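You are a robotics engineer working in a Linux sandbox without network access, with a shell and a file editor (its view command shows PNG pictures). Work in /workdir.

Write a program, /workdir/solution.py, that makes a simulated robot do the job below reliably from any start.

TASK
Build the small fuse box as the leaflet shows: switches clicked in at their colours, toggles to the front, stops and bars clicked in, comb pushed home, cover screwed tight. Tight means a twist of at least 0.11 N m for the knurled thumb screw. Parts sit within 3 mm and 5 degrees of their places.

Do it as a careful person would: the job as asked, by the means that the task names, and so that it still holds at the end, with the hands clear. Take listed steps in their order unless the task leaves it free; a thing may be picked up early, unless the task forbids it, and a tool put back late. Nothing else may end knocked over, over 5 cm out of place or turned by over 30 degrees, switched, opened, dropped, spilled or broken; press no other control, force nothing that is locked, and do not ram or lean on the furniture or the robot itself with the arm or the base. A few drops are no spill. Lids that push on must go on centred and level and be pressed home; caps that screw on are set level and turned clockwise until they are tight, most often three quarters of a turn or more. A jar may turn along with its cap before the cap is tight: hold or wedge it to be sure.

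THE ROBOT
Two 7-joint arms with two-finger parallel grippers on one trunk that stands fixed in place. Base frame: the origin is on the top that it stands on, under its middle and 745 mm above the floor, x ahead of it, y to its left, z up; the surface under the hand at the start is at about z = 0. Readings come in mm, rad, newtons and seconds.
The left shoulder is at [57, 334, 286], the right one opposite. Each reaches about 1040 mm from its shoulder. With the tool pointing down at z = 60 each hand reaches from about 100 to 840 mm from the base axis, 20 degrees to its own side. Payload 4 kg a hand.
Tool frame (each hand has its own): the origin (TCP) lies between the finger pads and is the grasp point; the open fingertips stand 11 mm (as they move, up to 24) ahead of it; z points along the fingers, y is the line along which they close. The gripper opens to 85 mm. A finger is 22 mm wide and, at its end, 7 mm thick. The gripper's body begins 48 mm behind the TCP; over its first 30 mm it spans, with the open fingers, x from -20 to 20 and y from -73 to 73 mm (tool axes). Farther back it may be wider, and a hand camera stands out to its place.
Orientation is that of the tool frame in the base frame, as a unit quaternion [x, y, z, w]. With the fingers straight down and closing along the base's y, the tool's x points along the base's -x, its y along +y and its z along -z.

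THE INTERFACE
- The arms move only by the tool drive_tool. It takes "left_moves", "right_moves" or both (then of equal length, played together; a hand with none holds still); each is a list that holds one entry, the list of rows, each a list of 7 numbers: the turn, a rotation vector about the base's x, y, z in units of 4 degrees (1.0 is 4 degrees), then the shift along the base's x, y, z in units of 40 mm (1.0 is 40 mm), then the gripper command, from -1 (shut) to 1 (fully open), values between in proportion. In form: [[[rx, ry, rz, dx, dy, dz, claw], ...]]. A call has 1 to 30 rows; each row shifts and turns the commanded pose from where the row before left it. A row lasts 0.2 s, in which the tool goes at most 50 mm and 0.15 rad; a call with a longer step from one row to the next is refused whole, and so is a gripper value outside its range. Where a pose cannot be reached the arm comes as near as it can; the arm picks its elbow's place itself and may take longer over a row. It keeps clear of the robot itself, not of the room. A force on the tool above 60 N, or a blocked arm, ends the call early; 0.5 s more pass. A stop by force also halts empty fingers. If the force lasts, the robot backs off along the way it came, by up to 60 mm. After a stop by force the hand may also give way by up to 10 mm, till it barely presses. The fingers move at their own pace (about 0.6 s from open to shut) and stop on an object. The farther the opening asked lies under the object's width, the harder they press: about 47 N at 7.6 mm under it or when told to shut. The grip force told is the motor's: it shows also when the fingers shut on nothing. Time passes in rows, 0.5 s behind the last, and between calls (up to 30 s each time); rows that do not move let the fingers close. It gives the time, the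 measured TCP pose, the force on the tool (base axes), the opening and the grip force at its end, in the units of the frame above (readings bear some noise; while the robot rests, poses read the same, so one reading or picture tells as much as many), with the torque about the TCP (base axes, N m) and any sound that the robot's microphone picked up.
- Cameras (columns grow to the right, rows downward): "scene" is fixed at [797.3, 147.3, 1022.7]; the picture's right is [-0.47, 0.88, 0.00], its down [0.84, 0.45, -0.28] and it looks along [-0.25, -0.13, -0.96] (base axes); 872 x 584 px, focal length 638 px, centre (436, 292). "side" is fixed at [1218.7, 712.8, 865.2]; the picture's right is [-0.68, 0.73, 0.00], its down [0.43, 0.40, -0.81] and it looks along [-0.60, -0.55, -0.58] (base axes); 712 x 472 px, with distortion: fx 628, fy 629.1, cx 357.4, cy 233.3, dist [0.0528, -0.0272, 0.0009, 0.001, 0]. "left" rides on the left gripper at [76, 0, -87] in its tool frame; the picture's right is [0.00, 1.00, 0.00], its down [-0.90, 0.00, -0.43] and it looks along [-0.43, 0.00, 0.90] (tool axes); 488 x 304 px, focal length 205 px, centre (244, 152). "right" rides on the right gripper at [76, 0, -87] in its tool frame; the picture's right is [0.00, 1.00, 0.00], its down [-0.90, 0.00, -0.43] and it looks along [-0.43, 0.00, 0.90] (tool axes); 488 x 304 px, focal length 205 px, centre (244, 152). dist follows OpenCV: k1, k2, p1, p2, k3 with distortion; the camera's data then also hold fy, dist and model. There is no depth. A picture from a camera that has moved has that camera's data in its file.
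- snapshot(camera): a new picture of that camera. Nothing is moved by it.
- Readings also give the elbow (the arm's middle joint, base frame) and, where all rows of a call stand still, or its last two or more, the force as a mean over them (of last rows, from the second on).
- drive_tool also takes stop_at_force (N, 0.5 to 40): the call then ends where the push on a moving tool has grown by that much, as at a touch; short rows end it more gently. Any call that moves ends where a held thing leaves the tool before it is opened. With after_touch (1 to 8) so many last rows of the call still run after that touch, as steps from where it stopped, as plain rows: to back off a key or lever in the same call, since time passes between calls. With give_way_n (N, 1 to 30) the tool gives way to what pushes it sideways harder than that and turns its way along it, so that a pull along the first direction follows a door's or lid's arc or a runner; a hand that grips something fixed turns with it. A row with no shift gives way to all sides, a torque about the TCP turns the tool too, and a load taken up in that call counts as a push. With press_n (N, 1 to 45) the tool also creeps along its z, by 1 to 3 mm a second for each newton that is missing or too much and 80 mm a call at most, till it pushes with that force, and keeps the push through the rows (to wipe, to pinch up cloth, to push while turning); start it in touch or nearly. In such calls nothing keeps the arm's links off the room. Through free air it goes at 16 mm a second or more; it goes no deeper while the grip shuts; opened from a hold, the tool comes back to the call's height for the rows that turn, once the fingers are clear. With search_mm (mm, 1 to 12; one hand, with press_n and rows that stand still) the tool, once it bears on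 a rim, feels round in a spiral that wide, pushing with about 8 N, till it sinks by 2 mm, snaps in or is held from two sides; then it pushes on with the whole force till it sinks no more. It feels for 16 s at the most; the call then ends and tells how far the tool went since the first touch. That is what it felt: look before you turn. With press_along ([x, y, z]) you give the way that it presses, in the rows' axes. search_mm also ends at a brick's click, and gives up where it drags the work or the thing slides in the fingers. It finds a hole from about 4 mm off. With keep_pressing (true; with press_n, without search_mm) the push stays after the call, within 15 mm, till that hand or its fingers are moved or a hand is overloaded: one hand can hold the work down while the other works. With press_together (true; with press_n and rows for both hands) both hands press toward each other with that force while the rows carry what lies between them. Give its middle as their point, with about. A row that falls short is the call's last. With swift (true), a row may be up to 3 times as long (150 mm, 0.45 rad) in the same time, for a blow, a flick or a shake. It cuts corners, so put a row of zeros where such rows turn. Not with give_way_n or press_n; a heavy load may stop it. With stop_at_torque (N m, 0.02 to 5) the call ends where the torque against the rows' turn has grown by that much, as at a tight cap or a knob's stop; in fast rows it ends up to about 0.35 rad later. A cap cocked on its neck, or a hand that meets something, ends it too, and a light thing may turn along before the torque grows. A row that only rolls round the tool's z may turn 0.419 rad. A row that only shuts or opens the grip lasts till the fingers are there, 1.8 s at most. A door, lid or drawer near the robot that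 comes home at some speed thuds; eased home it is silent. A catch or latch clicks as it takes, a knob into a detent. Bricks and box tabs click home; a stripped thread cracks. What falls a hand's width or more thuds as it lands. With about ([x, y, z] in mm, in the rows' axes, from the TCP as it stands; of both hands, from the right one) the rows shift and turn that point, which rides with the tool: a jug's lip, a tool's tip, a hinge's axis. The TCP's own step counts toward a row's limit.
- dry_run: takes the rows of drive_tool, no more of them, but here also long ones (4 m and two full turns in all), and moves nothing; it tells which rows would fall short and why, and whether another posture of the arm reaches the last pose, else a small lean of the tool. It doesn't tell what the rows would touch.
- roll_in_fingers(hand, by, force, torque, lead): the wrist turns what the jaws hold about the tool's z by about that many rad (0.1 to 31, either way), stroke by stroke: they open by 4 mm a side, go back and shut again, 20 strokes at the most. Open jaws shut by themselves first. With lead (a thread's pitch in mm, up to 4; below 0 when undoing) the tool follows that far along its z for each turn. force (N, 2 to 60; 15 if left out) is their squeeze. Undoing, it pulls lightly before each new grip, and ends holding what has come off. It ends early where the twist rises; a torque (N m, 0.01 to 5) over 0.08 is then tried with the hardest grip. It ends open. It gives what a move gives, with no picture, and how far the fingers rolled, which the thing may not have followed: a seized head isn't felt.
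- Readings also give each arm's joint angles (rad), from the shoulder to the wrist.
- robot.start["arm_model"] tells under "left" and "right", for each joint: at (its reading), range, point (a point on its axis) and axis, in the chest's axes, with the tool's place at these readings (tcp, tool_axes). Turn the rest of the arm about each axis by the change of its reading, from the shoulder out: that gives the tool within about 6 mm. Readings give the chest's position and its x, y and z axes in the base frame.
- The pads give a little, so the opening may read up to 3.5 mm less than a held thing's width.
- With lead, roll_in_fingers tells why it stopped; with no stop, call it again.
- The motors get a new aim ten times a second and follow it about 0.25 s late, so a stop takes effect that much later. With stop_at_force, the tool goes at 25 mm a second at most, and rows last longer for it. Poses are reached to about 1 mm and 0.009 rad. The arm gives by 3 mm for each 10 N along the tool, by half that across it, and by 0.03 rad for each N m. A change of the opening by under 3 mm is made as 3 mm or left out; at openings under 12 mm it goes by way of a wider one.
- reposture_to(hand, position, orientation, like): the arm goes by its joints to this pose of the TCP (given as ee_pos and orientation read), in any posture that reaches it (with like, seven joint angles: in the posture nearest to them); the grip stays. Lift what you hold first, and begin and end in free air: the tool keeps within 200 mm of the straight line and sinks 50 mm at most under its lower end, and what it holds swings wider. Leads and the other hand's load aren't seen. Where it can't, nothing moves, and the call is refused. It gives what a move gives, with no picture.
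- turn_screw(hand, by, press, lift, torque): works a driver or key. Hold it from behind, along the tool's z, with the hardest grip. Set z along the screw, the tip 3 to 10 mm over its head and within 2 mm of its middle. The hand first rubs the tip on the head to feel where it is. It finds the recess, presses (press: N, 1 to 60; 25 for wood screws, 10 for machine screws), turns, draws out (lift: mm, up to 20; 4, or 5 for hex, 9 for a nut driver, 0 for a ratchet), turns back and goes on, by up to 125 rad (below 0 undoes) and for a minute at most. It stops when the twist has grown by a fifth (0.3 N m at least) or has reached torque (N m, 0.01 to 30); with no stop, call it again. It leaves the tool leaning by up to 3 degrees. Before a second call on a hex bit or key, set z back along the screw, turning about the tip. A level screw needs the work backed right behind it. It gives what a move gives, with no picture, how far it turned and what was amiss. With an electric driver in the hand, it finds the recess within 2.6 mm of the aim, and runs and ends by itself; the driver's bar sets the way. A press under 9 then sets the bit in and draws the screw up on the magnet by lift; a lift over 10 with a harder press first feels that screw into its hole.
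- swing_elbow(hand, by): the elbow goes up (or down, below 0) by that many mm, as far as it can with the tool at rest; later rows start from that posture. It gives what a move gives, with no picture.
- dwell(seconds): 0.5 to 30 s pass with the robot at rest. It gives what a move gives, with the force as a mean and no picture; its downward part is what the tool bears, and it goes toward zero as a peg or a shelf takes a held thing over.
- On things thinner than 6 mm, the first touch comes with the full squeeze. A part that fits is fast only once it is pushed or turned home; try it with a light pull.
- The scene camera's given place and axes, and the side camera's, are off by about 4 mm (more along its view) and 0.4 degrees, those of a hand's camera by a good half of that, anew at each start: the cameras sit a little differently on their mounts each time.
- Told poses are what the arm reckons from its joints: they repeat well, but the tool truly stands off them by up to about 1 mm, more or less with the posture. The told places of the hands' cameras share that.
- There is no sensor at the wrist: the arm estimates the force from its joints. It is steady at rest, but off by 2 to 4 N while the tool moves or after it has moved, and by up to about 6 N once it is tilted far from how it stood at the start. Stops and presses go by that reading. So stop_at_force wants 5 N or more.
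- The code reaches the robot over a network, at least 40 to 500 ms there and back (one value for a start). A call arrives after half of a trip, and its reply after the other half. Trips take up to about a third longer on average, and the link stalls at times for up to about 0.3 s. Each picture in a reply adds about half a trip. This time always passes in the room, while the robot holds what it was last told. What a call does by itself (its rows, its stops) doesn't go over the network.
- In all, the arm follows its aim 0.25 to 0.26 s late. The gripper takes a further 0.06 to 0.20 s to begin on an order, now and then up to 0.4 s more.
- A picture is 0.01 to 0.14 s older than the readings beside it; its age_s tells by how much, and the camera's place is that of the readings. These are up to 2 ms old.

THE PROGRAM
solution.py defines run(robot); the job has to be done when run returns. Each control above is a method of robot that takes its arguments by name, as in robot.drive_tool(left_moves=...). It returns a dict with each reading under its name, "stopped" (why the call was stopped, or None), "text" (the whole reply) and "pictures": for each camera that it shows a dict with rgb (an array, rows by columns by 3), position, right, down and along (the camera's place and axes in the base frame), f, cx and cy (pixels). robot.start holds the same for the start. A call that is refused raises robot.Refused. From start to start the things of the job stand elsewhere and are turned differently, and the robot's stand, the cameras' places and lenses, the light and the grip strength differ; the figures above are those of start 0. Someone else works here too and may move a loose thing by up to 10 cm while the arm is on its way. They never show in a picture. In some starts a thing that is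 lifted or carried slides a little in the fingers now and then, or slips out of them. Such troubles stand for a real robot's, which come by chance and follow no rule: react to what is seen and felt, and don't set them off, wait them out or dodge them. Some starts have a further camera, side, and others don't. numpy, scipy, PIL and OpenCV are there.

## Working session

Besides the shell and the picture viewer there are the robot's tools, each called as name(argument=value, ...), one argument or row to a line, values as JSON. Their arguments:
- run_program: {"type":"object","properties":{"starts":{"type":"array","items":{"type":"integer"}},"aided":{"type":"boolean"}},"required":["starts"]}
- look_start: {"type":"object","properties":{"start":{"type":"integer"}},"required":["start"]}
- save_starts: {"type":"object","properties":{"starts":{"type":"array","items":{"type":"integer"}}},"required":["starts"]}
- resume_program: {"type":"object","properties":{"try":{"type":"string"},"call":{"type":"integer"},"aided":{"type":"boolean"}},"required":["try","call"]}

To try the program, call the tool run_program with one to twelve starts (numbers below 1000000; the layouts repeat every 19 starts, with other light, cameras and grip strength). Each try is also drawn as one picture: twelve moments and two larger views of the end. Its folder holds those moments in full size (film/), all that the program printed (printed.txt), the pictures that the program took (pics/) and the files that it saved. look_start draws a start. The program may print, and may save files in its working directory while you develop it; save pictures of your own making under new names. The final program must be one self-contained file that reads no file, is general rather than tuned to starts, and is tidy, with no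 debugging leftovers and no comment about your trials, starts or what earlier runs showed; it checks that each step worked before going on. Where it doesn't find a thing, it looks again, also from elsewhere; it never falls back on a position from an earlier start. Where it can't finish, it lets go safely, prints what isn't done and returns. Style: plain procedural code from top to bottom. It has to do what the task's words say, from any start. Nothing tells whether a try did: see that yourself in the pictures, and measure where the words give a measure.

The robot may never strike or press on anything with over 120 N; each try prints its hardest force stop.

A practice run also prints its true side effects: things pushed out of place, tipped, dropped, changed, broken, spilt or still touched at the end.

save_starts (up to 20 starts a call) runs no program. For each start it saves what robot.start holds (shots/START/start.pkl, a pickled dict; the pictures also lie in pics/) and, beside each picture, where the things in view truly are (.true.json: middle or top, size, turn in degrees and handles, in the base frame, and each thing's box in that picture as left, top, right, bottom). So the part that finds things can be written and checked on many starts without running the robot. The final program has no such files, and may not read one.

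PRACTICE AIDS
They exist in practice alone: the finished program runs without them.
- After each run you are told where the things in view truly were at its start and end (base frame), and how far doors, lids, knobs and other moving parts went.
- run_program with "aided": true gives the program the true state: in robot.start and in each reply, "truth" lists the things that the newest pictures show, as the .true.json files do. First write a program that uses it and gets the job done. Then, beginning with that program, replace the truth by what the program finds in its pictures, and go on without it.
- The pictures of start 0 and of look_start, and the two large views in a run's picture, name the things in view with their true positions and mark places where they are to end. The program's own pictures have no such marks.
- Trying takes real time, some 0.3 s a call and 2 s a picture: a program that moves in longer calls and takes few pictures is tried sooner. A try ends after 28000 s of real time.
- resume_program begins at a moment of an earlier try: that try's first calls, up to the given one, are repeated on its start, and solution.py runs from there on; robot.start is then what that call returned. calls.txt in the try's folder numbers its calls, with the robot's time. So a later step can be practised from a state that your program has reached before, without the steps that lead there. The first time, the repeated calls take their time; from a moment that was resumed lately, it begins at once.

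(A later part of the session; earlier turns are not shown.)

```bash
cd /workdir; cat src/50_planning.py src/60_handling.py
```

```text
# ---------------------------------------------------------------- planning

LIFT, LET_GO, OVER_ALL = 115.0, 4.0, 260.0
ROOMS = ((16, 5, 0.0), (9, 2, 0.4), (6, 0, 1.5))  # spare opening, margin round the fingers, cost


def hover(pose, height=LIFT):
    return shift(z=height) @ pose


def backed_off(pose, distance):
    """The tool pose drawn back as steeply upward as it can without moving along the fingers' closing line."""
    return shift(*distance * unit([0, 0, 1] - pose[2, 1] * pose[:3, 1])) @ pose


@cache
def hand_outline(width):
    return np.r_[outline_points(shape_of(gripper_blocks(min(width, OPEN))), 3.5), WRIST_OUTLINE]


def grounds_for(thing):
    """Height maps of what stands round a thing, one for each margin."""
    return [height_map(surroundings(thing), margin) for _, margin, _ in ROOMS]


def room_for(pose, width, grounds):
    """How much wider than the thing the fingers can open at this tool pose, and what that tightness costs."""
    for (spare, _, cost), ground in zip(ROOMS, grounds):
        tests = [(pose, width), (pose, width + spare)] + [(backed_off(pose, 25), width + spare)] * int(abs(pose[2, 1]) > 0.1)
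        if all(clearance(ground, apply(place, hand_outline(round(wide)))) > 0.2 for place, wide in tests):
            return spare, cost
    return 0, np.inf


def effort(pose, width, grounds):
    """What it costs each hand to hold a thing at this tool pose; infinite where it can't."""
    lean = np.degrees(np.arccos(np.clip(-pose[2, 2], -1, 1)))
    if lean > 62 or abs(pose[2, 1]) > 0.6:
        return np.full(2, np.inf)
    strains = np.array([max(posture_for(hand, place)[1] for place in (pose, hover(pose))) for hand in HANDS])
    return strains + lean / 40 + (room_for(pose, width, grounds)[1] if strains.min() < np.inf else 0)


def efforts(grips, pose, grounds, seating=False):
    """The efforts of these grips on a thing at this pose, for each hand."""
    return np.reshape([effort(pose @ grip.pose, grip.width, grounds) if grip.seats or not seating else [np.inf] * 2
                       for grip in grips], (-1, 2))


def seats_for(kind, seat):
    """The ways in which a thing fits its seat on the base."""
    return [seat @ about_z(angle) for angle in range(0, 360, kind.period)]


def with_first_turn(kind, costs):
    """The costs of the ways to seat a thing, given that a screw is turned on to the next way before it is let go."""
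    return np.maximum(costs, np.roll(costs, 1, axis=0)) if kind is KINDS["screw"] else np.array(costs)


def seating_efforts(kind, seat, grounds):
    exact = grounds[-1:] * len(ROOMS)
    costs = [efforts(kind.grips, state.base.pose @ way, exact, True) for way in seats_for(kind, seat)]
    return with_first_turn(kind, costs).min(axis=0)


def free_poses(kind, grounds):
    """Poses in which a thing can be put down on free parts of the mat."""
    room = cv2.distanceTransform(np.uint8(np.abs(grounds[0] - MAT_TOP) < 0.6), cv2.DIST_L2, 3)
    poses = []
    for _ in range(9):
        place = cv2.minMaxLoc(room)[3]
        cv2.circle(room, place, 70, 0, -1)
        spot_pose = placed(state.bench, [*(place - MAP_ORIGIN), MAT_TOP])
        poses += [spot_pose @ about_z(angle) @ rest @ shift(*-kind.middle)
                  for angle in range(0, 360, 45) for rest in kind.rests]
    return [pose for pose in poses if np.abs(height_at(grounds[0], apply(pose, kind.outline)) - MAT_TOP).max() < 0.6]


def detours(kind, seat, grounds):
    """Poses to put a thing down in, the efforts of the grips there, and what remains to do from each."""
    poses, seating = free_poses(kind, grounds), seating_efforts(kind, seat, grounds)
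    taking, leaving = [np.reshape([efforts(kind.grips, hover(pose, gap), grounds) for pose in poses],
                                  (-1, *seating.shape)) for gap in (0, LET_GO)]
    upright = 7.0 if kind is KINDS["screw"] else 2.0
    risk, onward = np.array([upright if pose[2, 2] > 0.9 else 3.0 for pose in poses]), seating
    for _ in range(3):
        remaining = (taking + onward).min(axis=(1, 2), initial=np.inf) + risk
        onward = np.minimum(seating, (leaving + remaining[:, None, None]).min(axis=0, initial=np.inf))
    return poses, onward, remaining


def taking_efforts(thing, pose, grips, grounds):
    """The efforts of taking a thing up; grips that are near a hand count less, those that have failed more."""
    costs = efforts(grips, pose, grounds) + [0.4 * is_parked(hand) for hand in HANDS]
    for number in np.flatnonzero(costs.min(axis=1) < np.inf):
        grip = grips[number]
        costs[number] += [min(0.004 * sum(gap_between(tool(hand), hover(pose @ grip.pose))), 0.5) for hand in HANDS]
        costs[number] += grip.cost + 0.6 * sum(max(gap_between(grip.pose, one.pose)) < 8 for one in thing.failed) ** 2
    return costs


def choose_grip(thing, seat):
    """The best way to take a thing up on its way to its seat: cost, hand and grip.

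    Of the poses in which the thing looks the same, it is given the one that goes with the grip.
    """
    kind, grounds = thing.kind, grounds_for(thing)
    poses = seats_for(kind, untwisted(kind, thing.pose))
    here = np.array([taking_efforts(thing, pose, kind.grips, grounds) for pose in poses])
    costs = here + seating_efforts(kind, seat, grounds)
    if costs.min() > 3.4 and here.min() < np.inf:
        costs = here + detours(kind, seat, grounds)[1]
    pose, grip, hand = np.unravel_index(costs.argmin(), costs.shape)
    thing.pose = poses[pose]
    usual = costs.min(), HANDS[hand], kind.grips[grip]
    if costs.min() < np.inf and len(thing.failed) < 3:
        return usual
    return min(usual, choose_face_grip(thing, seat, grounds), key=lambda plan: plan[0])


def fouls(thing, grip):
    """Whether the hand would strike the thing itself on its way into this grip."""
    ways = [inverse(thing.pose) @ backed_off(thing.pose @ grip.pose, distance) for distance in (0, 12, 25, 45)]
    return any(within(thing.kind.shape, apply(way, hand_outline(round(grip.width + 5))), 1).any() for way in ways)


def choose_face_grip(thing, seat, grounds):
    """The best way to get a thing by any two faces to a free part of the mat: cost, hand and grip."""
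    grips, best = face_grips(thing.kind.shape), (np.inf, None, None)
    here, (poses, _, remaining) = taking_efforts(thing, thing.pose, grips, grounds), detours(thing.kind, seat, grounds)
    remaining = np.minimum(remaining, 30)
    for number in np.argsort(here.min(axis=1))[:400]:
        grip = grips[number]
        if here[number].min() + remaining.min(initial=np.inf) < best[0] - 2 and not fouls(thing, grip):
            leaving = np.array([effort(hover(pose, LET_GO) @ grip.pose, grip.width, grounds) for pose in poses])
            costs = here[number] + (leaving + remaining[:, None]).min(axis=0)
            best = min(best, (costs.min(), HANDS[costs.argmin()], grip), key=lambda plan: plan[0])
    log("  face grips", len(grips), (here.min(axis=1) < np.inf).sum(), best[0])  #DBG
    return best


def rough_grip(thing):
    """The tool's pose in the held thing's frame; a slide or a slight swing since it was gripped is left out."""
    return thing.grip.pose if gap_between(inverse(thing.hold), thing.grip.pose)[1] < 6 else inverse(thing.hold)


def choose_seat(hand, seat):
    """Of the ways in which the held thing fits its seat, the best that the hand can reach; None if there is none."""
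    thing, ways = state.held, seats_for(state.held.kind, seat)
    grounds, poses = grounds_for(thing)[-1:] * len(ROOMS), [state.base.pose @ way @ rough_grip(thing) for way in ways]
    costs = with_first_turn(thing.kind, [effort(pose, thing.grip.width, grounds)[HANDS.index(hand)] for pose in poses])
    costs += [0.002 * gap_between(pose, tool(hand))[1] for pose in poses]
    return ways[np.argmin(costs)] if min(costs) < np.inf and thing.grip.seats else None


def joint_travel(hand, goal):
    angles = posture_for(hand, goal)[0]
    return np.inf if angles is None else np.abs(angles - joints(hand)).sum()


def choose_rest(hand, seat):
    """Where to put the held thing down so as to take it up better: its pose and the tool's."""
    thing, grounds = state.held, grounds_for(state.held)
    poses, _, remaining = detours(thing.kind, seat, grounds)
    for grip in (rough_grip(thing), thing.grip.pose):
        costs = [effort(hover(pose, LET_GO) @ grip, thing.grip.width, grounds)[HANDS.index(hand)] + min(rest, 30)
                 + 0.05 * joint_travel(hand, hover(pose) @ grip) for pose, rest in zip(poses, remaining)]
        if min(costs, default=np.inf) < np.inf:
            return poses[np.argmin(costs)], poses[np.argmin(costs)] @ grip
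    return thing.origin, thing.origin @ thing.grip.pose


def choose_drag(thing):
    """How to draw a thing out of a tight place by its top: the hand, the tool's pose on it and the way; or None."""
    ground, crowd = [height_map(surroundings(thing), margin) for margin in (0, 25)]
    outline, middle, options = apply(thing.pose, thing.kind.outline), middle_of(thing), []
    ways = [distance * about_z(angle)[:3, 0] for angle in range(0, 360, 15) for distance in (15, 30, 50)]
    ways = [way for way in ways if apply(inverse(state.bench), middle + way)[1] > 20 - MAT_Y]
    hindrance = [np.maximum(height_at(crowd, outline + way) - outline[:, 2], 0).mean() - 5 * min(
        0, *[clearance(ground, outline + part * way) for part in (0.25, 0.5, 0.75, 1)]) for way in ways]
    way, top = ways[np.argmin(hindrance)], outline[np.linalg.norm((outline - middle)[:, :2], axis=1) < 12, 2].max()
    for lean in (0, 20, 35):
        for angle in range(0, 360, 30):
            for side in (0, 180):
                pose = shift(*middle[:2], top) @ about_z(angle) @ about_y(lean) @ about_z(side) @ POINT_DOWN
                pose = pose @ shift(z=-fingertip(0))
                if all(clearance(ground, apply(pose, hand_outline(0)) + part * way) > 1 for part in (0, 0.5, 1)):
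                    options += [(max(posture_for(hand, place)[1] for place in (pose, hover(pose))) + lean / 40,
                                 (hand, pose, way)) for hand in HANDS]
    return min([option for option in options if option[0] < np.inf], key=lambda option: option[0], default=(0, None))[1]


def way_room(hand, poses, ground, outline):
    """How far the hand stays over everything while it goes by its joints from pose to pose."""
    postures = [posture_for(hand, pose)[0] for pose in poses]
    if any(angles is None for angles in postures):
        return -np.inf
    return min(clearance(ground, apply(chain(hand, start + (end - start) * part)[0], outline))
               for start, end in zip(postures, postures[1:]) for part in np.linspace(0.05, 0.95, 16))


def plan_way(hand, goal):
    """Poses to pass by the joints, from straight over the tool's place to straight over the goal."""
    start, ground, outline = tool(hand), height_map(surroundings(), 8), hand_outline(round(state.width[hand]))
    if state.held:
        outline = np.r_[hand_outline(round(opening(hand))), apply(state.held.hold, state.held.kind.outline)]
    best = (-np.inf, [start, goal])
    for height in range(100, 420, 30):
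        first, last = [raised(pose, max(pose[2, 3], height)) for pose in (start, goal)]
        first, last = [high if posture_for(hand, high)[1] < 2 else low for high, low in zip((first, last), best[1][::len(best[1]) - 1])]
        middle = shift(*(first[:3, 3] + last[:3, 3]) / 2)
        for stops in ([], [placed(first, middle[:3, 3])], [placed(last, middle[:3, 3])], [placed(first, last[:3, 3])],
                      [placed(last, first[:3, 3])]):
            if all(posture_for(hand, pose)[1] < 2 for pose in stops):
                room = way_room(hand, [first, *stops, last], ground, outline)
                best = max(best, (room, [first, *stops, last]), key=lambda pair: pair[0])
                if room > 15:
                    return best[1]
    log("  TIGHT WAY", best[0])  #DBG
    return best[1]


def parking(hand):
    side = 1 if hand == "left" else -1
    return shift(*state.arms[hand].shoulder[:2]) @ about_z(35 * side) @ shift(480, 0, 380) @ about_z(90 * side) @ POINT_DOWN


def is_parked(hand):
    return gap_between(tool(hand), parking(hand))[0] < 30


def views_of(hand, target, count, distance):
    """Tool poses, well apart, from which a hand's camera looks down at the target."""
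    ground, views = height_map(surroundings(), 15), []
    for aside in (0, 70):
        aim = target + aside * unit((state.arms[hand].shoulder - target) * [1, 1, 0])
        for lean in (0, 20):
            away = about_z(heading(target - state.arms[hand].shoulder)) @ about_y(-lean)
            for angle in range(0, 360, 15):
                pose = away @ about_z(angle) @ POINT_DOWN
                pose = placed(pose, aim - apply(pose @ state.lens, [0, 0, distance]))
                if clearance(ground, apply(pose, hand_outline(OPEN))) > 20:
                    views.append((posture_for(hand, pose)[1] + aside / 200 + lean / 60, pose))
    views, chosen = [view for view in views if view[0] < 2], []
    while views and len(chosen) < count:
        chosen.append(min(views, key=lambda view: view[0] - sum(
            np.sqrt(gap_between(view[1], pose)[1] / 90) for pose in chosen))[1])
    return chosen
# ---------------------------------------------------------------- moving about and looking round

DOWN = np.array([0.0, 0.0, -1.0])


def travel(hand, goal, alone=True):
    """Bring a hand over everything to a pose in free air, with the other arm out of its way."""
    if alone:
        park(other(hand))
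    distance, angle = gap_between(tool(hand), goal)
    state.aim[hand] = tool(hand)
    if distance > 30 or angle > 12:
        first, *stops = plan_way(hand, goal)
        if first[2, 3] > tool(hand)[2, 3] + 2:
            move(hand, first, step=25)
        if not all(reposture(hand, pose) for pose in stops):
            log("  STRAIGHT WAY")  #DBG
            move(hand, raised(tool(hand), OVER_ALL), raised(goal, OVER_ALL), step=25)
        if state.held and CHANCE.random() < TEST.get("drop_way", 0): test_drop(hand)  #DBG
    return gap_between(tool(hand), hover(goal, tool(hand)[2, 3] - goal[2, 3]))[0] < 35 and settle(hand, goal, step=25)


def test_drop(hand):  #DBG
    log("  TEST DROP", state.held.name)  #DBG
    thing, state.held = state.held, None  #DBG
    settle(hand, shift(*CHANCE.normal(size=2) * TEST.get("scatter", 25)) @ tool(hand))  #DBG
    drive(hand, [shift(*CHANCE.normal(size=2) * 12) @ state.aim[hand]], min(OPEN, thing.grip.width + 20))  #DBG
    state.held = thing  #DBG
    raise Dropped  #DBG
#DBG
#DBG
def park(hand):
    if not is_parked(hand):
        travel(hand, parking(hand), alone=False)


def lower(hand, goal):
    """Go gently to a goal among other things. False where the hand meets something on the way."""
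    state.aim[hand] = tool(hand)
    return not move(hand, goal, stop_at_force=10)["stopped"]


def rise(hand, height):
    """Straight up to this height, gently at first."""
    start = state.aim[hand]
    gentle = raised(start, min(height, start[2, 3] + 24))
    drive(hand, between(start, gentle, 6) + between(gentle, raised(start, height), 15))


def missing_parts():
    return [thing for thing in state.things if thing.pose is None and thing.name != "holder"]


def survey():
    """With both arms out of the way, check where everything is and search for what isn't there."""
    for hand in HANDS:
        park(hand)
    picture = look("scene")
    expect(picture, surroundings())
    check_base(picture)
    expect(picture, surroundings(*state.things[1:]))
    for thing in state.things[1:]:
        if thing.pose is not None:
            pose, share = refine(picture, thing, thing.pose)
            moved = gap_between(pose @ shift(*thing.kind.middle), thing.pose @ shift(*thing.kind.middle))[0]
            if share < LEAST_SHARE or likeness(picture, thing.kind, pose) < 0.03 or moved > 6:
                log("  gone", thing.name, share, likeness(picture, thing.kind, pose), moved)  #DBG
                lose(thing)
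    spot_missing(picture)
    spot(picture, missing_parts(), (state.bench @ shift(y=80), MAT_X + 130, MAT_Y + 110))
    log("survey: missing", [thing.name for thing in state.things if thing.pose is None])  #DBG


def hand_for(place):
    return min(HANDS, key=lambda hand: np.linalg.norm(state.arms[hand].shoulder - place) + 200 * is_parked(hand))


def inspect(place, things, distance=260):
    """Search round a place for these things with a hand's camera, from three sides."""
    hand = hand_for(place)
    park(other(hand))
    set_fingers(hand, OPEN)
    pictures = [look(hand) for pose in views_of(hand, np.r_[place[:2], 30], 3, distance) if travel(hand, pose)]
    log("inspect", place, [thing.name for thing in things], len(pictures))  #DBG
    for picture in pictures:
        expect(picture, surroundings())
    for thing in things if len(pictures) > 1 else ():
        spot_tumbled(pictures, thing, place)


def look_again(thing):
    """Search for a thing where it was last seen: from near by, and if need be from farther off."""
    lose(thing)
    for distance in (280,) if thing.kind.big else (215, 280):
        if thing.pose is None:
            inspect(thing.last, [thing], distance)


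def search(name):
    """Look for what has gone from its place: from afar, then where it was last seen, and for this name all over."""
    survey()
    places = [thing.last for thing in missing_parts() if thing.last is not None]
    while places:
        place = places[0]
        inspect(place, [thing for thing in missing_parts()
                        if thing.last is not None and np.linalg.norm((thing.last - place)[:2]) < 100])
        places = [one for one in places if np.linalg.norm((one - place)[:2]) >= 100]
    for x, y in ((0, -60), (0, 90), (280, -60), (-280, -60), (320, 130), (-320, 130)):
        wanted = [thing for thing in missing_parts() if thing.name == name]
        if wanted:
            inspect(apply(state.bench, [x, y, 0]), wanted, 300)


def calibrate(hand):
    """Find how a hand's camera sits on its mount, from views of the base from three sides."""
    base = state.base
    pictures = [look(hand) for pose in views_of(hand, apply(base.pose, [0, 0, 20]), 3, 290) if travel(hand, pose)]
    if len(pictures) < 3:
        return False
    state.mount[hand] = np.eye(4)
    expect(pictures[0], surroundings())
    expect(pictures[0], surroundings(base))
    pose, share = fit(pictures, base.kind.shape, polish(pictures[0], base.kind, base.pose)[1], [6, 6, 0.05, 0.01, 0.01, 3],
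                      surroundings(base), [2.5] * 3 + [0.3] * 3, (12, 9, 6, 4, 3, 2, 1.5, 1.5))
    log("calibrated", hand, state.mount[hand][:3, 3], np.degrees(turn_vector(state.mount[hand])), "share", share, "base", pose[:3, 3], heading(pose[:3, 0]))  #DBG
    if share > SURE_SHARE:
        base.pose = pose
    return share > SURE_SHARE


# ---------------------------------------------------------------- taking up and putting down

def let_go(pose):
    """Open the fingers just wide enough and draw the hand up. The thing is then at this pose."""
    thing, hand, state.held = state.held, state.held.hand, None
    spare = room_for(tool(hand), thing.grip.width, grounds_for(thing))[0]
    set_fingers(hand, min(OPEN, max(thing.grip.width, opening(hand)) + max(spare, 6)))
    thing.pose = pose
    rise(hand, tool(hand)[2, 3] + LIFT)


def pick_up(hand, thing, grip):
    """From over the thing: look once more from near by, grip it and lift it."""
    grasp, height = thing.pose @ grip.pose, tool(hand)[2, 3]
    wide = min(OPEN, grip.width + room_for(grasp, grip.width, grounds_for(thing))[0])
    set_fingers(hand, wide)
    depth = apply(thing.pose, thing.kind.outline)[:, 2].max() - apply(grasp, hand_outline(round(grip.width)))[:, 2].min()
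    settle(hand, raised(backed_off(grasp, depth + 12), height))
    clear = lower(hand, backed_off(grasp, depth + 12))
    if clear:
        pose, share = refine(look(hand), thing, thing.pose)
        moved = gap_between(pose @ grip.pose, grasp)
        log("  near", (pose @ grip.pose - grasp)[:3, 3], moved[1], "share", share, "wide", wide)  #DBG
        clear = share > (LEAST_SHARE if is_level(pose) else FAINT_SHARE) and max(moved) < 6
    if clear:
        thing.pose, grasp = pose, pose @ grip.pose
        settle(hand, backed_off(grasp, depth + 10))
        clear = lower(hand, grasp) and gap_between(tool(hand), grasp)[0] < 2.5
        reached = tool(hand)
        if not clear: log("  blocked", (reached - grasp)[:3, 3], force(hand))  #DBG
    if clear:
        set_fingers(hand, 0)
        log("  gripped", opening(hand), "F", force(hand), "err", (tool(hand) - grasp)[:3, 3])  #DBG
        clear = grip.width - 5 < opening(hand) < grip.width + 3
        if not clear:
            set_fingers(hand, wide)
    if not clear:
        thing.failed.append(grip)
        move(hand, backed_off(state.aim[hand], 10), step=6)
        rise(hand, height)
        return False
    slid = (inverse(grasp) @ tool(hand))[:3, 3] * [1, 0, 1]
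    thing.origin, thing.hand, thing.grip, thing.failed, thing.fast = thing.pose, hand, grip, [], False
    thing.hold = thing.taken = inverse(grip.pose @ shift(*slid))
    lose(thing)
    state.held = thing
    state.heard.clear()
    rise(hand, height)
    return True


def put_down(seat):
    """Set the held thing down on a free part of the mat, so that it can be taken up better."""
    thing, hand = state.held, state.held.hand
    pose, goal = choose_rest(hand, seat)
    log("put down at", apply(pose, thing.kind.middle), heading(pose[:3, 0]), "z row", pose[2, :3], "tool z", goal[:3, 2] * 90)  #DBG
    if not travel(hand, hover(goal)):
        goal = raised(tool(hand), goal[2, 3])
    fingers = apply(goal, hand_outline(round(thing.grip.width)))[:, 2].min()
    lower(hand, hover(goal, max(-1.5, MAT_TOP + 0.5 - fingers)))
    let_go(placed(pose, pose[:3, 3] + (apply(tool(hand) @ thing.hold, thing.kind.middle)
                                       - apply(pose, thing.kind.middle)) * [1, 1, 0]))


def drag_clear(thing):
    """Draw a thing that can't be gripped to where it has more room, with the shut fingertips on its top."""
    plan = choose_drag(thing)
    log("drag", plan and (plan[0], plan[1][:3, 3], plan[2]))  #DBG
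    if plan:
        hand, pose, way = plan
        set_fingers(hand, 0)
        if travel(hand, hover(pose)) and lower(hand, hover(pose, 12)):
            lower(hand, hover(pose, -8))
            move(hand, shift(*way) @ hover(tool(hand), -1.5), step=5, stop_at_force=20)
        rise(hand, pose[2, 3] + LIFT)
    thing.failed = []


def after_drop():
    """Note where the held thing was lost, and draw the hand out."""
    thing, hand, state.held = state.held, state.held.hand, None
    thing.last, thing.fast = apply(tool(hand) @ thing.hold, thing.kind.middle), has_snapped()
    log("DROPPED", thing.name, thing.last, "kit", apply(inverse(state.base.pose), thing.last), state.heard)  #DBG
    state.aim[hand] = tool(hand)
    rise(hand, max(tool(hand)[2, 3], 190))
```

```bash
cd /workdir; cat src/65_fasten.py src/70_job.py
```

```text
# ---------------------------------------------------------------- fastening

def seated_tool(way):
    """The tool pose that has the held thing in its seat."""
    return state.base.pose @ way @ inverse(state.held.hold)


def bring_over(seat, gap, aside=0.0):
    """Bring the held thing down to this gap over its seat, so far aside along the rail. Gives the way it fits, or None."""
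    hand = state.held.hand
    for _ in range(3):
        way = choose_seat(hand, seat)
        if way is None or not travel(hand, hover(seated_tool(way))):
            break
        if CHANCE.random() < TEST.get("drop_seat", 0): test_drop(hand)  #DBG
        planned, picture = seated_tool(way), look(hand)
        if not (check_hold(picture) and check_base(picture)):
            break
        goal = seated_tool(way)
        if gap_between(goal, planned)[0] > 20 or gap_between(goal, planned)[1] > 5:
            continue
        offset = shift(*aside * state.base.pose[:3, 0])
        settle(hand, offset @ raised(goal, tool(hand)[2, 3]))
        if lower(hand, offset @ hover(goal, gap)) and check_base(look(hand)):
            log("  lined up", (seated_tool(way) - goal)[:3, 3], gap_between(seated_tool(way), goal)[1])  #DBG
            if max(gap_between(seated_tool(way), goal)) < 4:
                return way
        rise(hand, goal[2, 3] + LIFT)
    return None


def has_snapped():
    return "snap" in "".join(state.heard)


def push(hand, way, most, rest):
    """Push on in short steps, giving way to the sides, till something snaps or the force is reached."""
    trace = []  #DBG
    for _ in range(14):
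        felt = force(hand) - rest
        along = -felt @ way
        trace.append(f"{tool(hand)[:3, 3] @ way:.1f}:{along:.0f}")  #DBG
        if along > most or has_snapped():
            break
        if move(hand, shift(*(4 * way + 0.25 * (felt + along * way) * (along > 6))) @ state.aim[hand])["stopped"]:
            break
    log("  push", *trace, state.heard, felt)  #DBG
    move(hand, tool(hand))


def feel_in(seated, rim, has_taken):
    """Lower the held thing past a rim so far over its seat; where it doesn't go in, try again round about."""
    hand = state.held.hand
    for x, y in sorted(grid(1.4, 1.4, 0.7), key=np.linalg.norm)[:13]:
        aim = shift(*state.base.pose[:3, :2] @ [x, y]) @ seated
        settle(hand, hover(aim, rim + 5))
        move(hand, hover(aim, rim - 4.5), step=3)
        log("  feel", x, y, (tool(hand) - seated)[:3, 3], force(hand))  #DBG
        if tool(hand)[2, 3] < seated[2, 3] + rim - 2 and has_taken(aim):
            return True
        move(hand, raised(state.aim[hand], aim[2, 3] + rim + 5), step=6)
    return False


def sinks_home(seated):
    lower(state.held.hand, hover(seated, -2))
    log("  felt in", (tool(state.held.hand) - seated)[:3, 3], force(state.held.hand))  #DBG
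    return tool(state.held.hand)[2, 3] < seated[2, 3] + 3.5


def starts_thread(seated):
    """Press the held screw lightly into its hole and turn it; a light pull tells whether the thread has taken."""
    hand = state.held.hand
    lower(hand, hover(seated, -5))
    log("  felt in", (tool(hand) - seated)[:3, 3], force(hand))  #DBG
    pressed, axis = hover(tool(hand), -2), shift(*(tool(hand) @ state.held.hold)[:3, 3])
    drive(hand, [axis @ about_z(-angle) @ inverse(axis) @ pressed for angle in np.linspace(0, FIRST_TURN, 6)])
    turned = tool(hand)
    move(hand, hover(turned, 4.5))
    taken = tool(hand)[2, 3] < turned[2, 3] + 1.5
    log("  thread", taken, (turned - seated)[:3, 3], "pulled", (tool(hand) - turned)[:3, 3], force(hand))  #DBG
    move(hand, turned if taken else state.aim[hand])
    return taken


def is_at(thing, seat, leeway=(3, 3, 3), angle=5):
    """Whether a thing is no farther from a seat than the leeway along each axis of the kit, and no more askew."""
    pose = inverse(state.base.pose) @ thing.pose
    return any((np.abs((pose - way)[:3] @ np.r_[thing.kind.middle, 1]) < leeway).all() and gap_between(pose, way)[1] < angle
               for way in seats_for(thing.kind, seat))


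def sits_at(thing, seat, leeway=(2, 2, 2), angle=4):
    """Check in pictures, from where the hand is or else from other sides, that a thing sits at a seat."""
    place = apply(state.base.pose @ seat, thing.kind.middle)
    hand = hand_for(place)
    for view in range(3):
        if view and not all(travel(hand, pose) for pose in views_of(hand, place, 2, 240)[view - 1:view]):
            continue
        picture, thing.pose, thing.views = look(hand), state.base.pose @ seat, []
        if check_base(picture):
            thing.pose, share = fit([picture], thing.kind.shape, state.base.pose @ seat, [2, 2, 0.4, 0.5, 0.5, 2],
                                    surroundings(thing), pivot=shift(*thing.kind.middle))
            log("  sits", (inverse(state.base.pose @ seat) @ thing.pose)[:3, 3], gap_between(state.base.pose @ seat, thing.pose)[1], "share", share)  #DBG
            if share > (LEAST_SHARE if thing.fast else SURE_SHARE) and is_at(thing, seat, leeway, angle):
                return True
    return False


def build_in(thing, seat):
    """If the thing is seen in its seat, it counts as a piece of the base from now on."""
    if not sits_at(thing, seat):
        return False
    state.base.kind = built_kind(state.base.kind.blocks + [(seat @ pose, *rest) for pose, *rest in thing.kind.blocks])
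    state.things = [one for one in state.things if one is not thing]
    state.built.append((thing.name, seat))  #DBG
    return True


def click_in(seat):
    """Press the held switch, stop or bar into its seat till it clicks."""
    thing, hand = state.held, state.held.hand
    aside = 0.0 if "bar" in thing.name else 2.5 * (np.sign(seat[0, 3]) if "stop" in thing.name else 1)
    for attempt in range(3):
        way = bring_over(seat, 12, aside)
        if way is None:
            return
        seated = shift(*0.1 * aside * state.base.pose[:3, 0]) @ seated_tool(way)
        settle(hand, hover(seated, 10))
        rest = force(hand)
        lower(hand, hover(seated, 1))
        log("  down", (tool(hand) - seated)[:3, 3], force(hand) - rest)  #DBG
        if tool(hand)[2, 3] < seated[2, 3] + 4:
            push(hand, DOWN, 44 + 4 * attempt, rest)
        thing.fast = has_snapped() or not lower(hand, hover(tool(hand), 15))
        if thing.fast:
            return let_go(state.base.pose @ way)
        rise(hand, seated[2, 3] + LIFT)


def check_click(thing, seat):
    return thing.fast and is_at(thing, seat) and build_in(thing, seat)


def lay_on_ribs(seat):
    """Lay the held comb on its ribs, in front of the switches."""
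    hand, way = state.held.hand, bring_over(seat, 12)
    if way is None:
        return
    seated = seated_tool(way)
    if TEST.get("comb_off"): seated = shift(*TEST.pop("comb_off") * state.base.pose[:3, 0]) @ hover(seated, 9)  #DBG
    settle(hand, hover(seated, 10))
    lower(hand, hover(seated, -1.5))
    if check_hold(look(hand)):
        return let_go(state.base.pose @ way)
    rise(hand, seated[2, 3] + LIFT)


def is_on_ribs(comb, aside=3):
    return is_at(comb, shift(COMB_X, COMB_Y - 13, RIB_TOP), (aside, 17, 1.5), 6)


def check_comb(hand, comb):
    """Measure where the comb lies in front of the switches. False unless it lies flat between its guides."""
    picture = look(hand)
    check_base(picture)
    lose(comb)
    fits = [refine(picture, comb, state.base.pose @ shift(COMB_X, COMB_Y - short, RIB_TOP)) for short in range(0, 28, 4)]
    comb.pose, share = max(fits, key=lambda pair: pair[1])
    log("  comb lies", (inverse(state.base.pose) @ comb.pose)[:3, 3] - [COMB_X, COMB_Y, RIB_TOP], np.degrees(turn_vector(inverse(state.base.pose) @ comb.pose)), "share", share)  #DBG
    if share < 0.7 or not is_on_ribs(comb, 1.8):
        look_again(comb)
    return comb.pose is not None and is_on_ribs(comb)


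def push_home(comb, seat):
    """Push the comb along its ribs into the switches, with the tips of the shut fingers."""
    hand, seat = hand_for(middle_of(comb)), shift(y=COMB_PUSH) @ seat
    if not (is_on_ribs(comb) and check_comb(hand, comb)):
        return False
    poses = [state.base.pose @ seat @ shift(2.5, -22.5, 2.5) @ about_z(angle) @ POINT_DOWN @ shift(z=-fingertip(0))
             for angle in (90, -90)]
    home = min(poses, key=lambda pose: posture_for(hand, pose)[1] + gap_between(pose, tool(hand))[1] / 300)
    way = state.base.pose[:3, 1]
    start = shift(*-32 * way) @ home
    set_fingers(hand, 0)
    if travel(hand, hover(start)) and lower(hand, start):
        settle(hand, start)
        move(hand, shift(*0.5 * way) @ home, step=3)
        log("  comb", (tool(hand) - home)[:3, 3], force(hand), state.heard)  #DBG
        move(hand, shift(*-6 * way) @ home)
    rise(hand, home[2, 3] + LIFT)
    set_fingers(hand, OPEN)
    return check_comb(hand, comb) and is_at(comb, seat, (2, 2, 2)) and build_in(comb, seat)


def slip_in(seat):
    """Lower the held cover over the switches, or start the held screw in its hole."""
    hand = state.held.hand
    rim, has_taken = (SCREW_DROP, starts_thread) if state.held.name == "screw" else (COVER_DROP, sinks_home)
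    for _ in range(2):
        way = bring_over(seat, rim + 13)
        if way is None:
            return
        seated = seated_tool(way)
        if feel_in(seated, rim, has_taken):
            return let_go(state.base.pose @ way)
        rise(hand, seated[2, 3] + LIFT)


def check_cover(thing, seat):
    return is_at(thing, seat) and build_in(thing, seat)


def tighten(hand, grasp):
    """Turn the screw between the open fingers clockwise, stroke by stroke, till they slip on it. False if they never do."""
    twists = []
    for _ in range(60):
        set_fingers(hand, 0)
        if not 17 < opening(hand) < 26:
            break
        drive(hand, [hover(grasp, -1) @ about_z(angle) for angle in (-10, 10, 30)])
        lag = 30 - np.degrees(turn_vector(inverse(grasp) @ tool(hand))[2])
        twists.append((state.readings[hand + "_ft_torque"][2] + lag / 2.2) / 2)
        log("  stroke", len(twists), state.readings[hand + "_ft_torque"][2], lag, force(hand), opening(hand))  #DBG
        grasp = shift(*0.08 * force(hand)[:2]) @ grasp
        set_fingers(hand, 28)
        if len(twists) > 12 and np.mean(twists[-3:]) > np.median(twists[:-3]) + 0.16:
            return True
        drive(hand, [grasp @ about_z(angle) for angle in (10, -10, -30)])
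    set_fingers(hand, 28)
    return False


def turn_tight(thing, seat):
    """Screw in the thumb screw that stands in its hole."""
    if not is_at(thing, shift(z=-THREAD / 2) @ seat, (3, 3, THREAD), 20):
        return False
    tight = shift(z=-THREAD) @ seat
    grasps = [(hand, state.base.pose @ tight @ shift(z=15) @ about_z(flip) @ POINT_DOWN @ shift(z=-fingertip(22)))
              for hand in HANDS for flip in (0, 180)]
    hand, grasp = min(grasps, key=lambda pair: 0.4 * is_parked(pair[0]) + gap_between(pair[1], tool(pair[0]))[1] / 500
                      + max(posture_for(pair[0], pair[1] @ about_z(angle))[1] for angle in range(-30, 31, 15)))
    set_fingers(hand, 28)
    if not (travel(hand, hover(grasp, 50)) and (sits_at(thing, seat) or sits_at(thing, tight))):
        return False
    grasp = shift(*(thing.pose - grasp)[:2, 3]) @ grasp
    slipped = travel(hand, hover(grasp, 50)) and settle(hand, hover(grasp, 28)) and lower(hand, grasp) \
        and settle(hand, grasp @ about_z(-30)) and tighten(hand, grasp)
    move(hand, raised(grasp, tool(hand)[2, 3]))
    rise(hand, grasp[2, 3] + 50)
    return slipped and build_in(thing, tight)


def known(name):
    return [thing for thing in state.things if thing.name == name and thing.pose is not None]


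def get_unstuck(name, thing, setbacks):
    """With no way to take a thing of this name up: look at it again, make room for it or search afresh, by turns."""
    if thing is None or setbacks % 3 == 0:
        for one in known(name) if setbacks > 2 else ():
            lose(one)
        return search(name)
    if setbacks % 3 == 2:
        drag_clear(thing)
    look_again(thing)


def install(name, seat, bring_in, finish):
    """Fetch a thing of this name, by way of the mat where it needs another grip, bring it into its seat and finish it."""
    seen, chosen, looks, setbacks, tries = None, None, 0, 0, 0
    log("=====", name, "cpu", time.process_time(), "MB", resource.getrusage(resource.RUSAGE_SELF).ru_maxrss // 1000)  #DBG
    for _ in range(100):
        if any(finish(thing, seat) for thing in known(name)):
            return True
        things = known(name)
        loose = [] if any(thing.fast for thing in things) else [one for one in things if one is chosen] or things
        plans = [(*choose_grip(thing, seat), thing) for thing in loose]
        cost, hand, grip, thing = min(plans, key=lambda plan: plan[0], default=(np.inf, None, None, None))
        if cost == np.inf or len(thing.failed) > 5:
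            log("no plan", len(things))  #DBG
            setbacks += 1
            if setbacks > (8 if thing else 3):
                break
            get_unstuck(name, thing, setbacks)
            continue
        above = hover(thing.pose @ grip.pose)
        distance, angle = gap_between(tool(hand), above)
        log("plan", hand, "cost", cost, "grip", grip.width, grip.seats, "tool", above[:3, 3], heading(above[:3, 0]), "lean", np.degrees(np.arccos(-above[2, 2] * 0.999999)))  #DBG
        if seen is not thing or distance > 30 or angle > 15:
            looks += 1
            seen = thing if looks % 6 and travel(hand, above) and locate(hand, thing) else None
            if seen is None:
                thing.failed.append(grip)
                look_again(thing)
            continue
        seen, chosen, looks = None, thing, 0
        try:
            if not pick_up(hand, thing, grip):
                look_again(thing)
                continue
            setbacks, tries = 0, tries + grip.seats
            if check_hold(look(hand)):
                bring_in(seat)
            if state.held:
                put_down(seat)
                if tries > 2:
                    tries = 0
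                    search(name)
        except Dropped:
            after_drop()
            search(name)
    return False
# ---------------------------------------------------------------- the job

STEPS = [*[(colour + " switch", shift(x, RAIL_Y, RAIL_TOP - NOTCH), click_in, check_click)
           for (colour, _), x in zip(SWITCH_ROW, SWITCH_X)],
         *[("end stop", shift(94.4 * end, RAIL_Y, RAIL_TOP - NOTCH), click_in, check_click) for end in (-1, 1)],
         ("blue bar", shift(-POCKET_X, POCKET_Y, PLATE_TOP), click_in, check_click),
         ("green bar", shift(POCKET_X, POCKET_Y, PLATE_TOP), click_in, check_click),
         ("comb", shift(COMB_X, COMB_Y - COMB_PUSH, RIB_TOP), lay_on_ribs, push_home),
         ("cover", shift(0, 0, PLATE_TOP), slip_in, check_cover),
         *[("screw", shift(POST_X * end, RAIL_Y, PLATE_TOP + COVER_TOP - SCREW_DROP), slip_in, turn_tight)
           for end in (-1, 1)]]


def get_ready(robot):
    """Clear the view, find the mat and everything on it, and learn how the cameras sit."""
    take_over(robot)
    state.lens = inverse(tool("left")) @ picture_of(robot.start["pictures"]["left"], "left").told
    state.mount, state.mat_tones = {camera: np.eye(4) for camera in ("scene", *HANDS)}, {}
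    state.things = [SimpleNamespace(name=name, kind=KINDS[name], pose=None, last=None, former=[], views=[], failed=[],
                                    fast=False) for name in ["base", *[step[0] for step in STEPS], "holder", "holder"]]
    state.base = state.things[0]
    for hand in HANDS:
        reposture(hand, parking(hand))
    for _ in range(3):
        picture = look("scene")
        state.bench = find_bench(picture)
        if state.bench is None:
            continue
        state.leaflet = find_leaflet(picture)
        for thing in state.things:
            thing.pose = None
        spot_missing(picture, [1e6])
        seen_at = state.base.pose
        if seen_at is not None and all(calibrate(hand) for hand in HANDS[::-1]):
            correction = state.base.pose @ inverse(seen_at)
            state.mount["scene"] = inverse(picture.told) @ correction @ camera_pose(picture)
            log("scene correction", (state.base.pose - seen_at)[:3, 3])  #DBG
            fit([picture], state.base.kind.shape, state.base.pose, np.full(6, 1e-3), [], [4] * 3 + [0.2] * 3, (3, 2, 1.5))
            state.bench = find_bench(picture)
            state.leaflet = find_leaflet(picture)
            for thing in state.things[1:]:
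                thing.pose = None
            spot_missing(picture)
            log("ready: missing", [thing.name for thing in state.things if thing.pose is None])  #DBG
            return True
    return False


def run(robot):
    if "resume" in TEST:  #DBG
        exec(open("/workdir/dev/resume.py").read(), globals())  #DBG
        return resume(robot)  #DBG
    done = 0
    if get_ready(robot):
        while done < len(STEPS) and install(*STEPS[done]):
            done += 1
    for hand in HANDS:
        park(hand)
    log("END", done, "cpu", time.process_time())  #DBG
    look("scene")  #DBG
    print("Not done: " + ", ".join(step[0] for step in STEPS[done:]) if done < len(STEPS) else "The fuse box is built.")
```

```bash
cd /workdir; cat dev/brief.sh; echo; grep -v "tumbled\|  rests\|  spot\|  base\|  stroke" runs/041_start72/log.txt | cut -c1-170 | head -150
```

```text
#!/bin/bash
# condensed log
grep -v -E "tumbled|  base|rests|spot scene|  hold|  near|lined|  down|  push|stroke|snap|gripped|  spot" /workdir/runs/$1/log.txt | cut -c1-${3:-130} | head -${2:-40}

[502 757] resumed /workdir/runs/037_start72 11
[503 757]   gone screw 0.36 -0.29 3.78
[503 757]   gone holder 0.29 0.03 1.86
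[503 757] survey: missing ['green bar', 'screw', 'holder']
[519 798] inspect [369.2,-23.3,158.8] ['green bar'] 3
[531 830] inspect [562.6,-270.1,22.] ['screw'] 3
[531 830] ===== green bar cpu 16.14 MB 271
[531 830]   face grips 2990 10 12.13
[531 830] plan right cost 12.13 grip 80.00 False tool [383.8,-21.2,175.5] 0.03 lean 0.43
[536 844]   askew [385.2,-21.,44.5] share 0.70
[536 844]   face grips 2990 10 11.63
[536 844] plan right cost 11.63 grip 80.00 False tool [383.8,-21.1,175.5] 0.03 lean 0.56
[542 856]   near [-0.,-0.1,0.] 0.03 share 0.22 wide 85.00
[558 890] inspect [385.2,-21.,44.5] ['green bar'] 3
[558 890]   face grips 2990 2 16.12
[558 890] plan right cost 16.12 grip 80.00 False tool [376.4,-21.7,177.2] -0.26 lean 0.92
[563 905]   askew [386.9,-21.9,42.2] share 0.82
[563 905]   face grips 2990 2 15.93
[563 905] plan right cost 15.93 grip 80.00 False tool [376.4,-21.6,177.1] -0.06 lean 1.02
[568 916]   near [-0.1,-0.2,0.5] 0.53 share 0.12 wide 85.00
[582 940] inspect [386.9,-21.9,42.2] ['green bar'] 3
[582 940] plan right cost 11.10 grip 80 False tool [380.9,-22.,171.7] -179.45 lean 13.53
[585 954]   askew [384.4,-21.7,41.3] share 0.74
[585 954]   face grips 2990 0 inf
[585 954] no plan 1
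[599 996] inspect [384.4,-21.7,41.3] ['green bar'] 3
[599 996] plan right cost 10.72 grip 80 False tool [381.8,-21.7,171.7] 0.07 lean 9.53
[604 1009]   askew [384.2,-22.,40.9] share 0.80
[604 1009] plan right cost 10.52 grip 80 False tool [381.9,-21.9,171.5] 0.09 lean 9.24
[610 1020]   near [0.,0.1,-0.4] 0.04 share 0.75 wide 85.00
[613 1024]   gripped 80.10 F [0.7,-1.6,3.7] err [0.,-0.3,0.8]
[615 1028]   hold [-2.3,0.3,0.9] [0.,0.7,-0.1] share 0.85 firm 0.60 px 1.86  w 80.10
[615 1028] put down at [448.,146.,16.] 90.26 z row [0.,1.,-0.] tool z [63.6,0.3,-63.6]
[622 1048] plan left cost 5.55 grip 80 False tool [455.8,145.2,142.4] 0.26 lean 38.00
[631 1073] plan left cost 4.66 grip 80 False tool [454.6,147.,142.2] 0.88 lean 37.98
[637 1084]   near [-0.7,-0.1,-0.3] 0.33 share 0.89 wide 85.00
[642 1090]   gripped 80.10 F [1.3,0.3,4.2] err [0.3,0.4,0.1]
[644 1094]   hold [0.2,-0.2,0.8] [0.1,-0.,-0.1] share 1.16 firm 0.99 px 1.05  w 80.10
[644 1094] put down at [498.,195.,19.8] 135.26 z row [0.,0.,1.] tool z [-49.9,-50.4,-55.4]
[649 1116] plan left cost 0.90 grip 7.80 True tool [496.8,194.,161.6] -44.74 lean 0.08
[654 1126] plan left cost 0.41 grip 7.80 True tool [498.7,195.6,161.6] -44.53 lean 0.08
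[658 1133]   near [-0.1,0.,-0.] 0.09 share 0.91 wide 23.80
[663 1139]   gripped 8.10 F [-0.1,-2.2,2.4] err [0.3,0.2,1.]
[665 1142]   hold [0.1,-0.7,0.3] [0.,-0.,-0.1] share 0.93 firm 0.76 px 0.32  w 8.10
[670 1147]   hold [-0.,-0.6,0.2] [0.,0.,-0.1] share 1.09 firm 0.92 px 0.12  w 8.10
[675 1155]   lined up [-0.2,0.1,0.4] 0.02
[679 1160]   down [0.2,0.4,1.7] [0.4,0.9,1.8]
[683 1163]   * drive_tool None ['snap'] 
[683 1164]   push -73.1:2 -72.8:7 -72.7:15 -72.3:21 -71.4:29 ['snap'] [-3.3,3.2,28.6]
[687 1168]   sits [0.1,0.1,-0.] 0.11 share 0.93
[687 1168] ===== comb cpu 77.89 MB 271
[687 1168] plan right cost 1.30 grip 11.80 True tool [562.8,-395.9,157.1] -89.79 lean 0.08
[696 1189] plan right cost 0.42 grip 11.80 True tool [559.9,-396.1,157.1] -89.82 lean 0.08
[701 1198]   near [-0.1,0.4,-0.2] 0.15 share 0.75 wide 27.80
[706 1203]   gripped 12.00 F [1.,-0.8,0.3] err [0.1,0.2,0.1]
[708 1206]   hold [0.1,0.5,0.4] [0.,0.,-0.1] share 0.92 firm 0.75 px 0.50  w 12.00
[709 1206]   * reposture_to stopped (right hand): the held thing left the tool; the commanded pose is now the measured ['thud'] 
[709 1209] DROPPED comb [536.2,-107.5,160.4] kit [-46.6,-90.6,149.9] ['thud']
[715 1224] survey: missing ['holder']
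[715 1224]   face grips 2776 263 11.58
[715 1224] plan right cost 11.58 grip 13.90 False tool [638.3,-166.1,142.5] 98.87 lean 60.00
[733 1280] inspect [628.9,-105.8,16.5] ['comb'] 3
[733 1280]   face grips 2776 899 10.58
[733 1280] plan right cost 10.58 grip 13.90 False tool [626.8,-106.3,150.6] -81.14 lean 30.00
[736 1297]   askew [627.8,-107.1,16.4] share 0.79
[736 1297]   face grips 2776 905 10.29
[736 1297] plan right cost 10.29 grip 13.90 False tool [627.6,-106.2,150.6] -81.22 lean 30.00
[742 1312]   near [0.4,-1.,-0.] 0.06 share 0.48 wide 29.90
[758 1344] inspect [627.8,-107.1,16.4] ['comb'] 3
[758 1344]   face grips 2776 907 10.58
[758 1344] plan right cost 10.58 grip 13.90 False tool [628.,-107.6,150.6] -80.91 lean 30.00
[763 1364]   askew [626.4,-105.1,16.5] share 0.74
[763 1364]   face grips 2776 895 10.29
[763 1364] plan right cost 10.29 grip 13.90 False tool [626.5,-105.9,150.6] -81.14 lean 30.00
[769 1378]   near [-0.3,2.,-0.] 0.61 share 0.76 wide 29.90
[772 1382]   gripped 14.00 F [2.5,-0.7,1.8] err [0.3,0.1,0.5]
[774 1385]   hold [-0.,0.3,0.1] [0.,0.,-0.1] share 0.88 firm 0.71 px 0.04  w 14.00
[774 1385] put down at [384.,273.,74.8] 145.49 z row [-1.,0.,-0.] tool z [-55.4,54.9,-45.]
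[781 1407] plan left cost 5.55 grip 11.80 False tool [401.9,284.7,205.6] 45.26 lean 52.00
[798 1457] inspect [383.,273.6,74.8] ['comb'] 3
[798 1457] plan left cost 5.15 grip 11.80 False tool [390.6,293.7,208.] 41.40 lean 38.00
[803 1475]   askew [378.2,277.1,74.8] share 0.93
[803 1475] plan left cost 4.66 grip 11.80 False tool [388.7,293.7,208.] 41.33 lean 38.01
[807 1481]   near [-0.2,0.3,-0.] 0.90 share 0.94 wide 27.80
[812 1489]   gripped 0.00 F [1.4,1.6,0.6] err [0.5,-0.2,-0.]
[830 1528] inspect [378.3,277.2,74.8] ['comb'] 3
[830 1528] plan right cost 1.30 grip 11.80 True tool [323.2,228.4,157.1] 44.98 lean 0.08
[837 1548]   askew [324.7,223.7,15.9] share 0.95
[837 1548] plan right cost 0.42 grip 11.80 True tool [320.8,227.6,157.1] 44.66 lean 0.08
[843 1556]   near [0.2,0.,-0.1] 0.03 share 0.75 wide 27.80
[848 1562]   gripped 12.00 F [-0.4,-1.,0.8] err [0.1,0.,-0.2]
[850 1565]   hold [-0.1,0.8,0.5] [0.,-0.,-0.1] share 1.01 firm 0.84 px 0.35  w 12.00
[851 1565]   * reposture_to stopped (right hand): the held thing left the tool; the commanded pose is now the measured [] 
[851 1570] DROPPED comb [462.2,59.5,159.9] kit [122.3,-18.6,148.2] []
[857 1583] survey: missing ['holder']
[857 1583] plan right cost 1.31 grip 11.80 True tool [486.4,112.8,157.1] 166.75 lean 0.08
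[862 1593]   face grips 2776 251 11.18
[862 1593] plan right cost 11.18 grip 11.70 False tool [434.8,122.8,152.5] 166.92 lean 45.01
[866 1606]   face grips 2776 252 10.80
[866 1606] plan right cost 10.80 grip 11.70 False tool [435.,122.9,152.5] 166.47 lean 45.00
[872 1622]   near [1.,0.6,-0.] 0.10 share 0.81 wide 27.70
[877 1628]   gripped 12.00 F [0.7,-2.8,0.5] err [0.1,-0.,-0.3]
[879 1631]   hold [0.1,-0.2,0.2] [0.,-0.,0.] share 0.86 firm 0.69 px 0.18  w 12.00
[879 1631] put down at [449.,299.,74.8] -34.51 z row [1.,-0.,0.] tool z [-0.3,63.6,-63.6]
[887 1654] plan left cost 5.55 grip 11.80 False tool [443.7,328.3,203.6] 90.26 lean 60.00
[896 1672] plan left cost 4.98 grip 11.80 False tool [453.4,265.9,203.6] 71.41 lean 60.01
[917 1712] inspect [449.6,237.3,74.8] ['comb'] 3
[917 1712]   face grips 2776 218 11.50
[917 1712] plan left cost 11.50 grip 11.70 False tool [530.,330.3,156.] 8.39 lean 30.00
[922 1732]   askew [532.7,325.5,16.] share 0.89
[922 1732]   face grips 2776 220 11.00
[922 1732] plan left cost 11.00 grip 11.70 False tool [528.8,330.5,156.] 8.64 lean 30.00
[928 1747]   near [0.2,0.1,0.1] 0.11 share 0.93 wide 27.70
[933 1753]   gripped 12.00 F [1.2,-1.2,0.9] err [-0.4,0.2,-0.7]
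[935 1756]   hold [0.2,-0.9,0.4] [0.,-0.1,0.1] share 1.01 firm 0.84 px 0.54  w 12.00
[935 1756] put down at [559.,314.,74.8] -34.51 z row [1.,-0.,0.] tool z [-0.3,77.9,-45.]
[942 1780] plan left cost 5.15 grip 11.80 False tool [552.5,342.4,203.6] 90.26 lean 60.00
[948 1791] plan left cost 4.87 grip 11.80 False tool [560.2,292.3,203.7] 86.59 lean 59.99
[953 1797]   face grips 2776 672 8.59
[953 1797] plan left cost 8.59 grip 13.90 False tool [540.5,227.9,258.2] 82.57 lean 0.08
[958 1817] plan left cost 5.15 grip 11.80 False tool [556.7,295.3,207.9] 87.32 lean 38.02
[961 1822] plan left cost 5.12 grip 11.80 False tool [559.,334.4,208.] 85.20 lean 37.99
[965 1830] plan left cost 4.69 grip 11.80 False tool [556.7,331.6,207.9] 91.12 lean 38.05
[971 1838]   near [0.2,0.1,0.] 0.38 share 0.96 wide 27.80
[974 1844]   gripped 12.50 F [0.4,1.,1.4] err [-0.1,0.3,-0.2]
[976 1847]   hold [-0.3,-0.3,-0.5] [0.3,-0.1,-0.3] share 1.00 firm 0.83 px 0.87  w 12.00
[976 1847] put down at [510.,264.,15.9] 90.26 z row [0.,0.,1.] tool z [0.3,-70.9,-55.4]
[981 1863]   * drive_tool stopped in row 3 (left hand): the force on the tool changed by as much as was asked; the c [] 
[983 1873] plan left cost 0.69 grip 11.80 True tool [515.8,264.9,157.1] -89.74 lean 0.08
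[988 1880] plan left cost 0.41 grip 11.80 True tool [516.7,264.1,157.1] -89.39 lean 0.08
[994 1888]   near [-0.1,0.3,-0.2] 0.15 share 0.81 wide 27.80
[999 1894]   gripped 12.00 F [-0.3,-1.7,1.6] err [0.7,-1.,1.2]
[1001 1897]   hold [-0.4,-0.5,0.2] [0.,0.,-0.2] share 0.90 firm 0.73 px 0.27  w 12.00
[1006 1902]   hold [-0.2,-0.6,-0.] [0.,-0.1,-0.2] share 0.96 firm 0.79 px 0.28  w 12.00
[1011 1911]   lined up [0.2,-0.2,0.2] 0.24
[1016 1916]   hold [-0.,-0.5,-0.] [0.,-0.,-0.1] share 0.94 firm 0.77 px 0.05  w 12.00
[1019 1921]   comb lies [-0.5,-19.6,-0.] [-0.,0.,-0.6] share 0.86
[1027 1941]   comb [-0.4,-0.3,0.1] [1.3,-0.9,-0.8] []
[1031 1946]   comb lies [-0.5,0.,0.] [-0.,-0.,0.1] share 0.99
[1032 1946]   sits [-0.4,0.,0.] 0.14 share 0.99
[1032 1946] END 13 cpu 228.74
```

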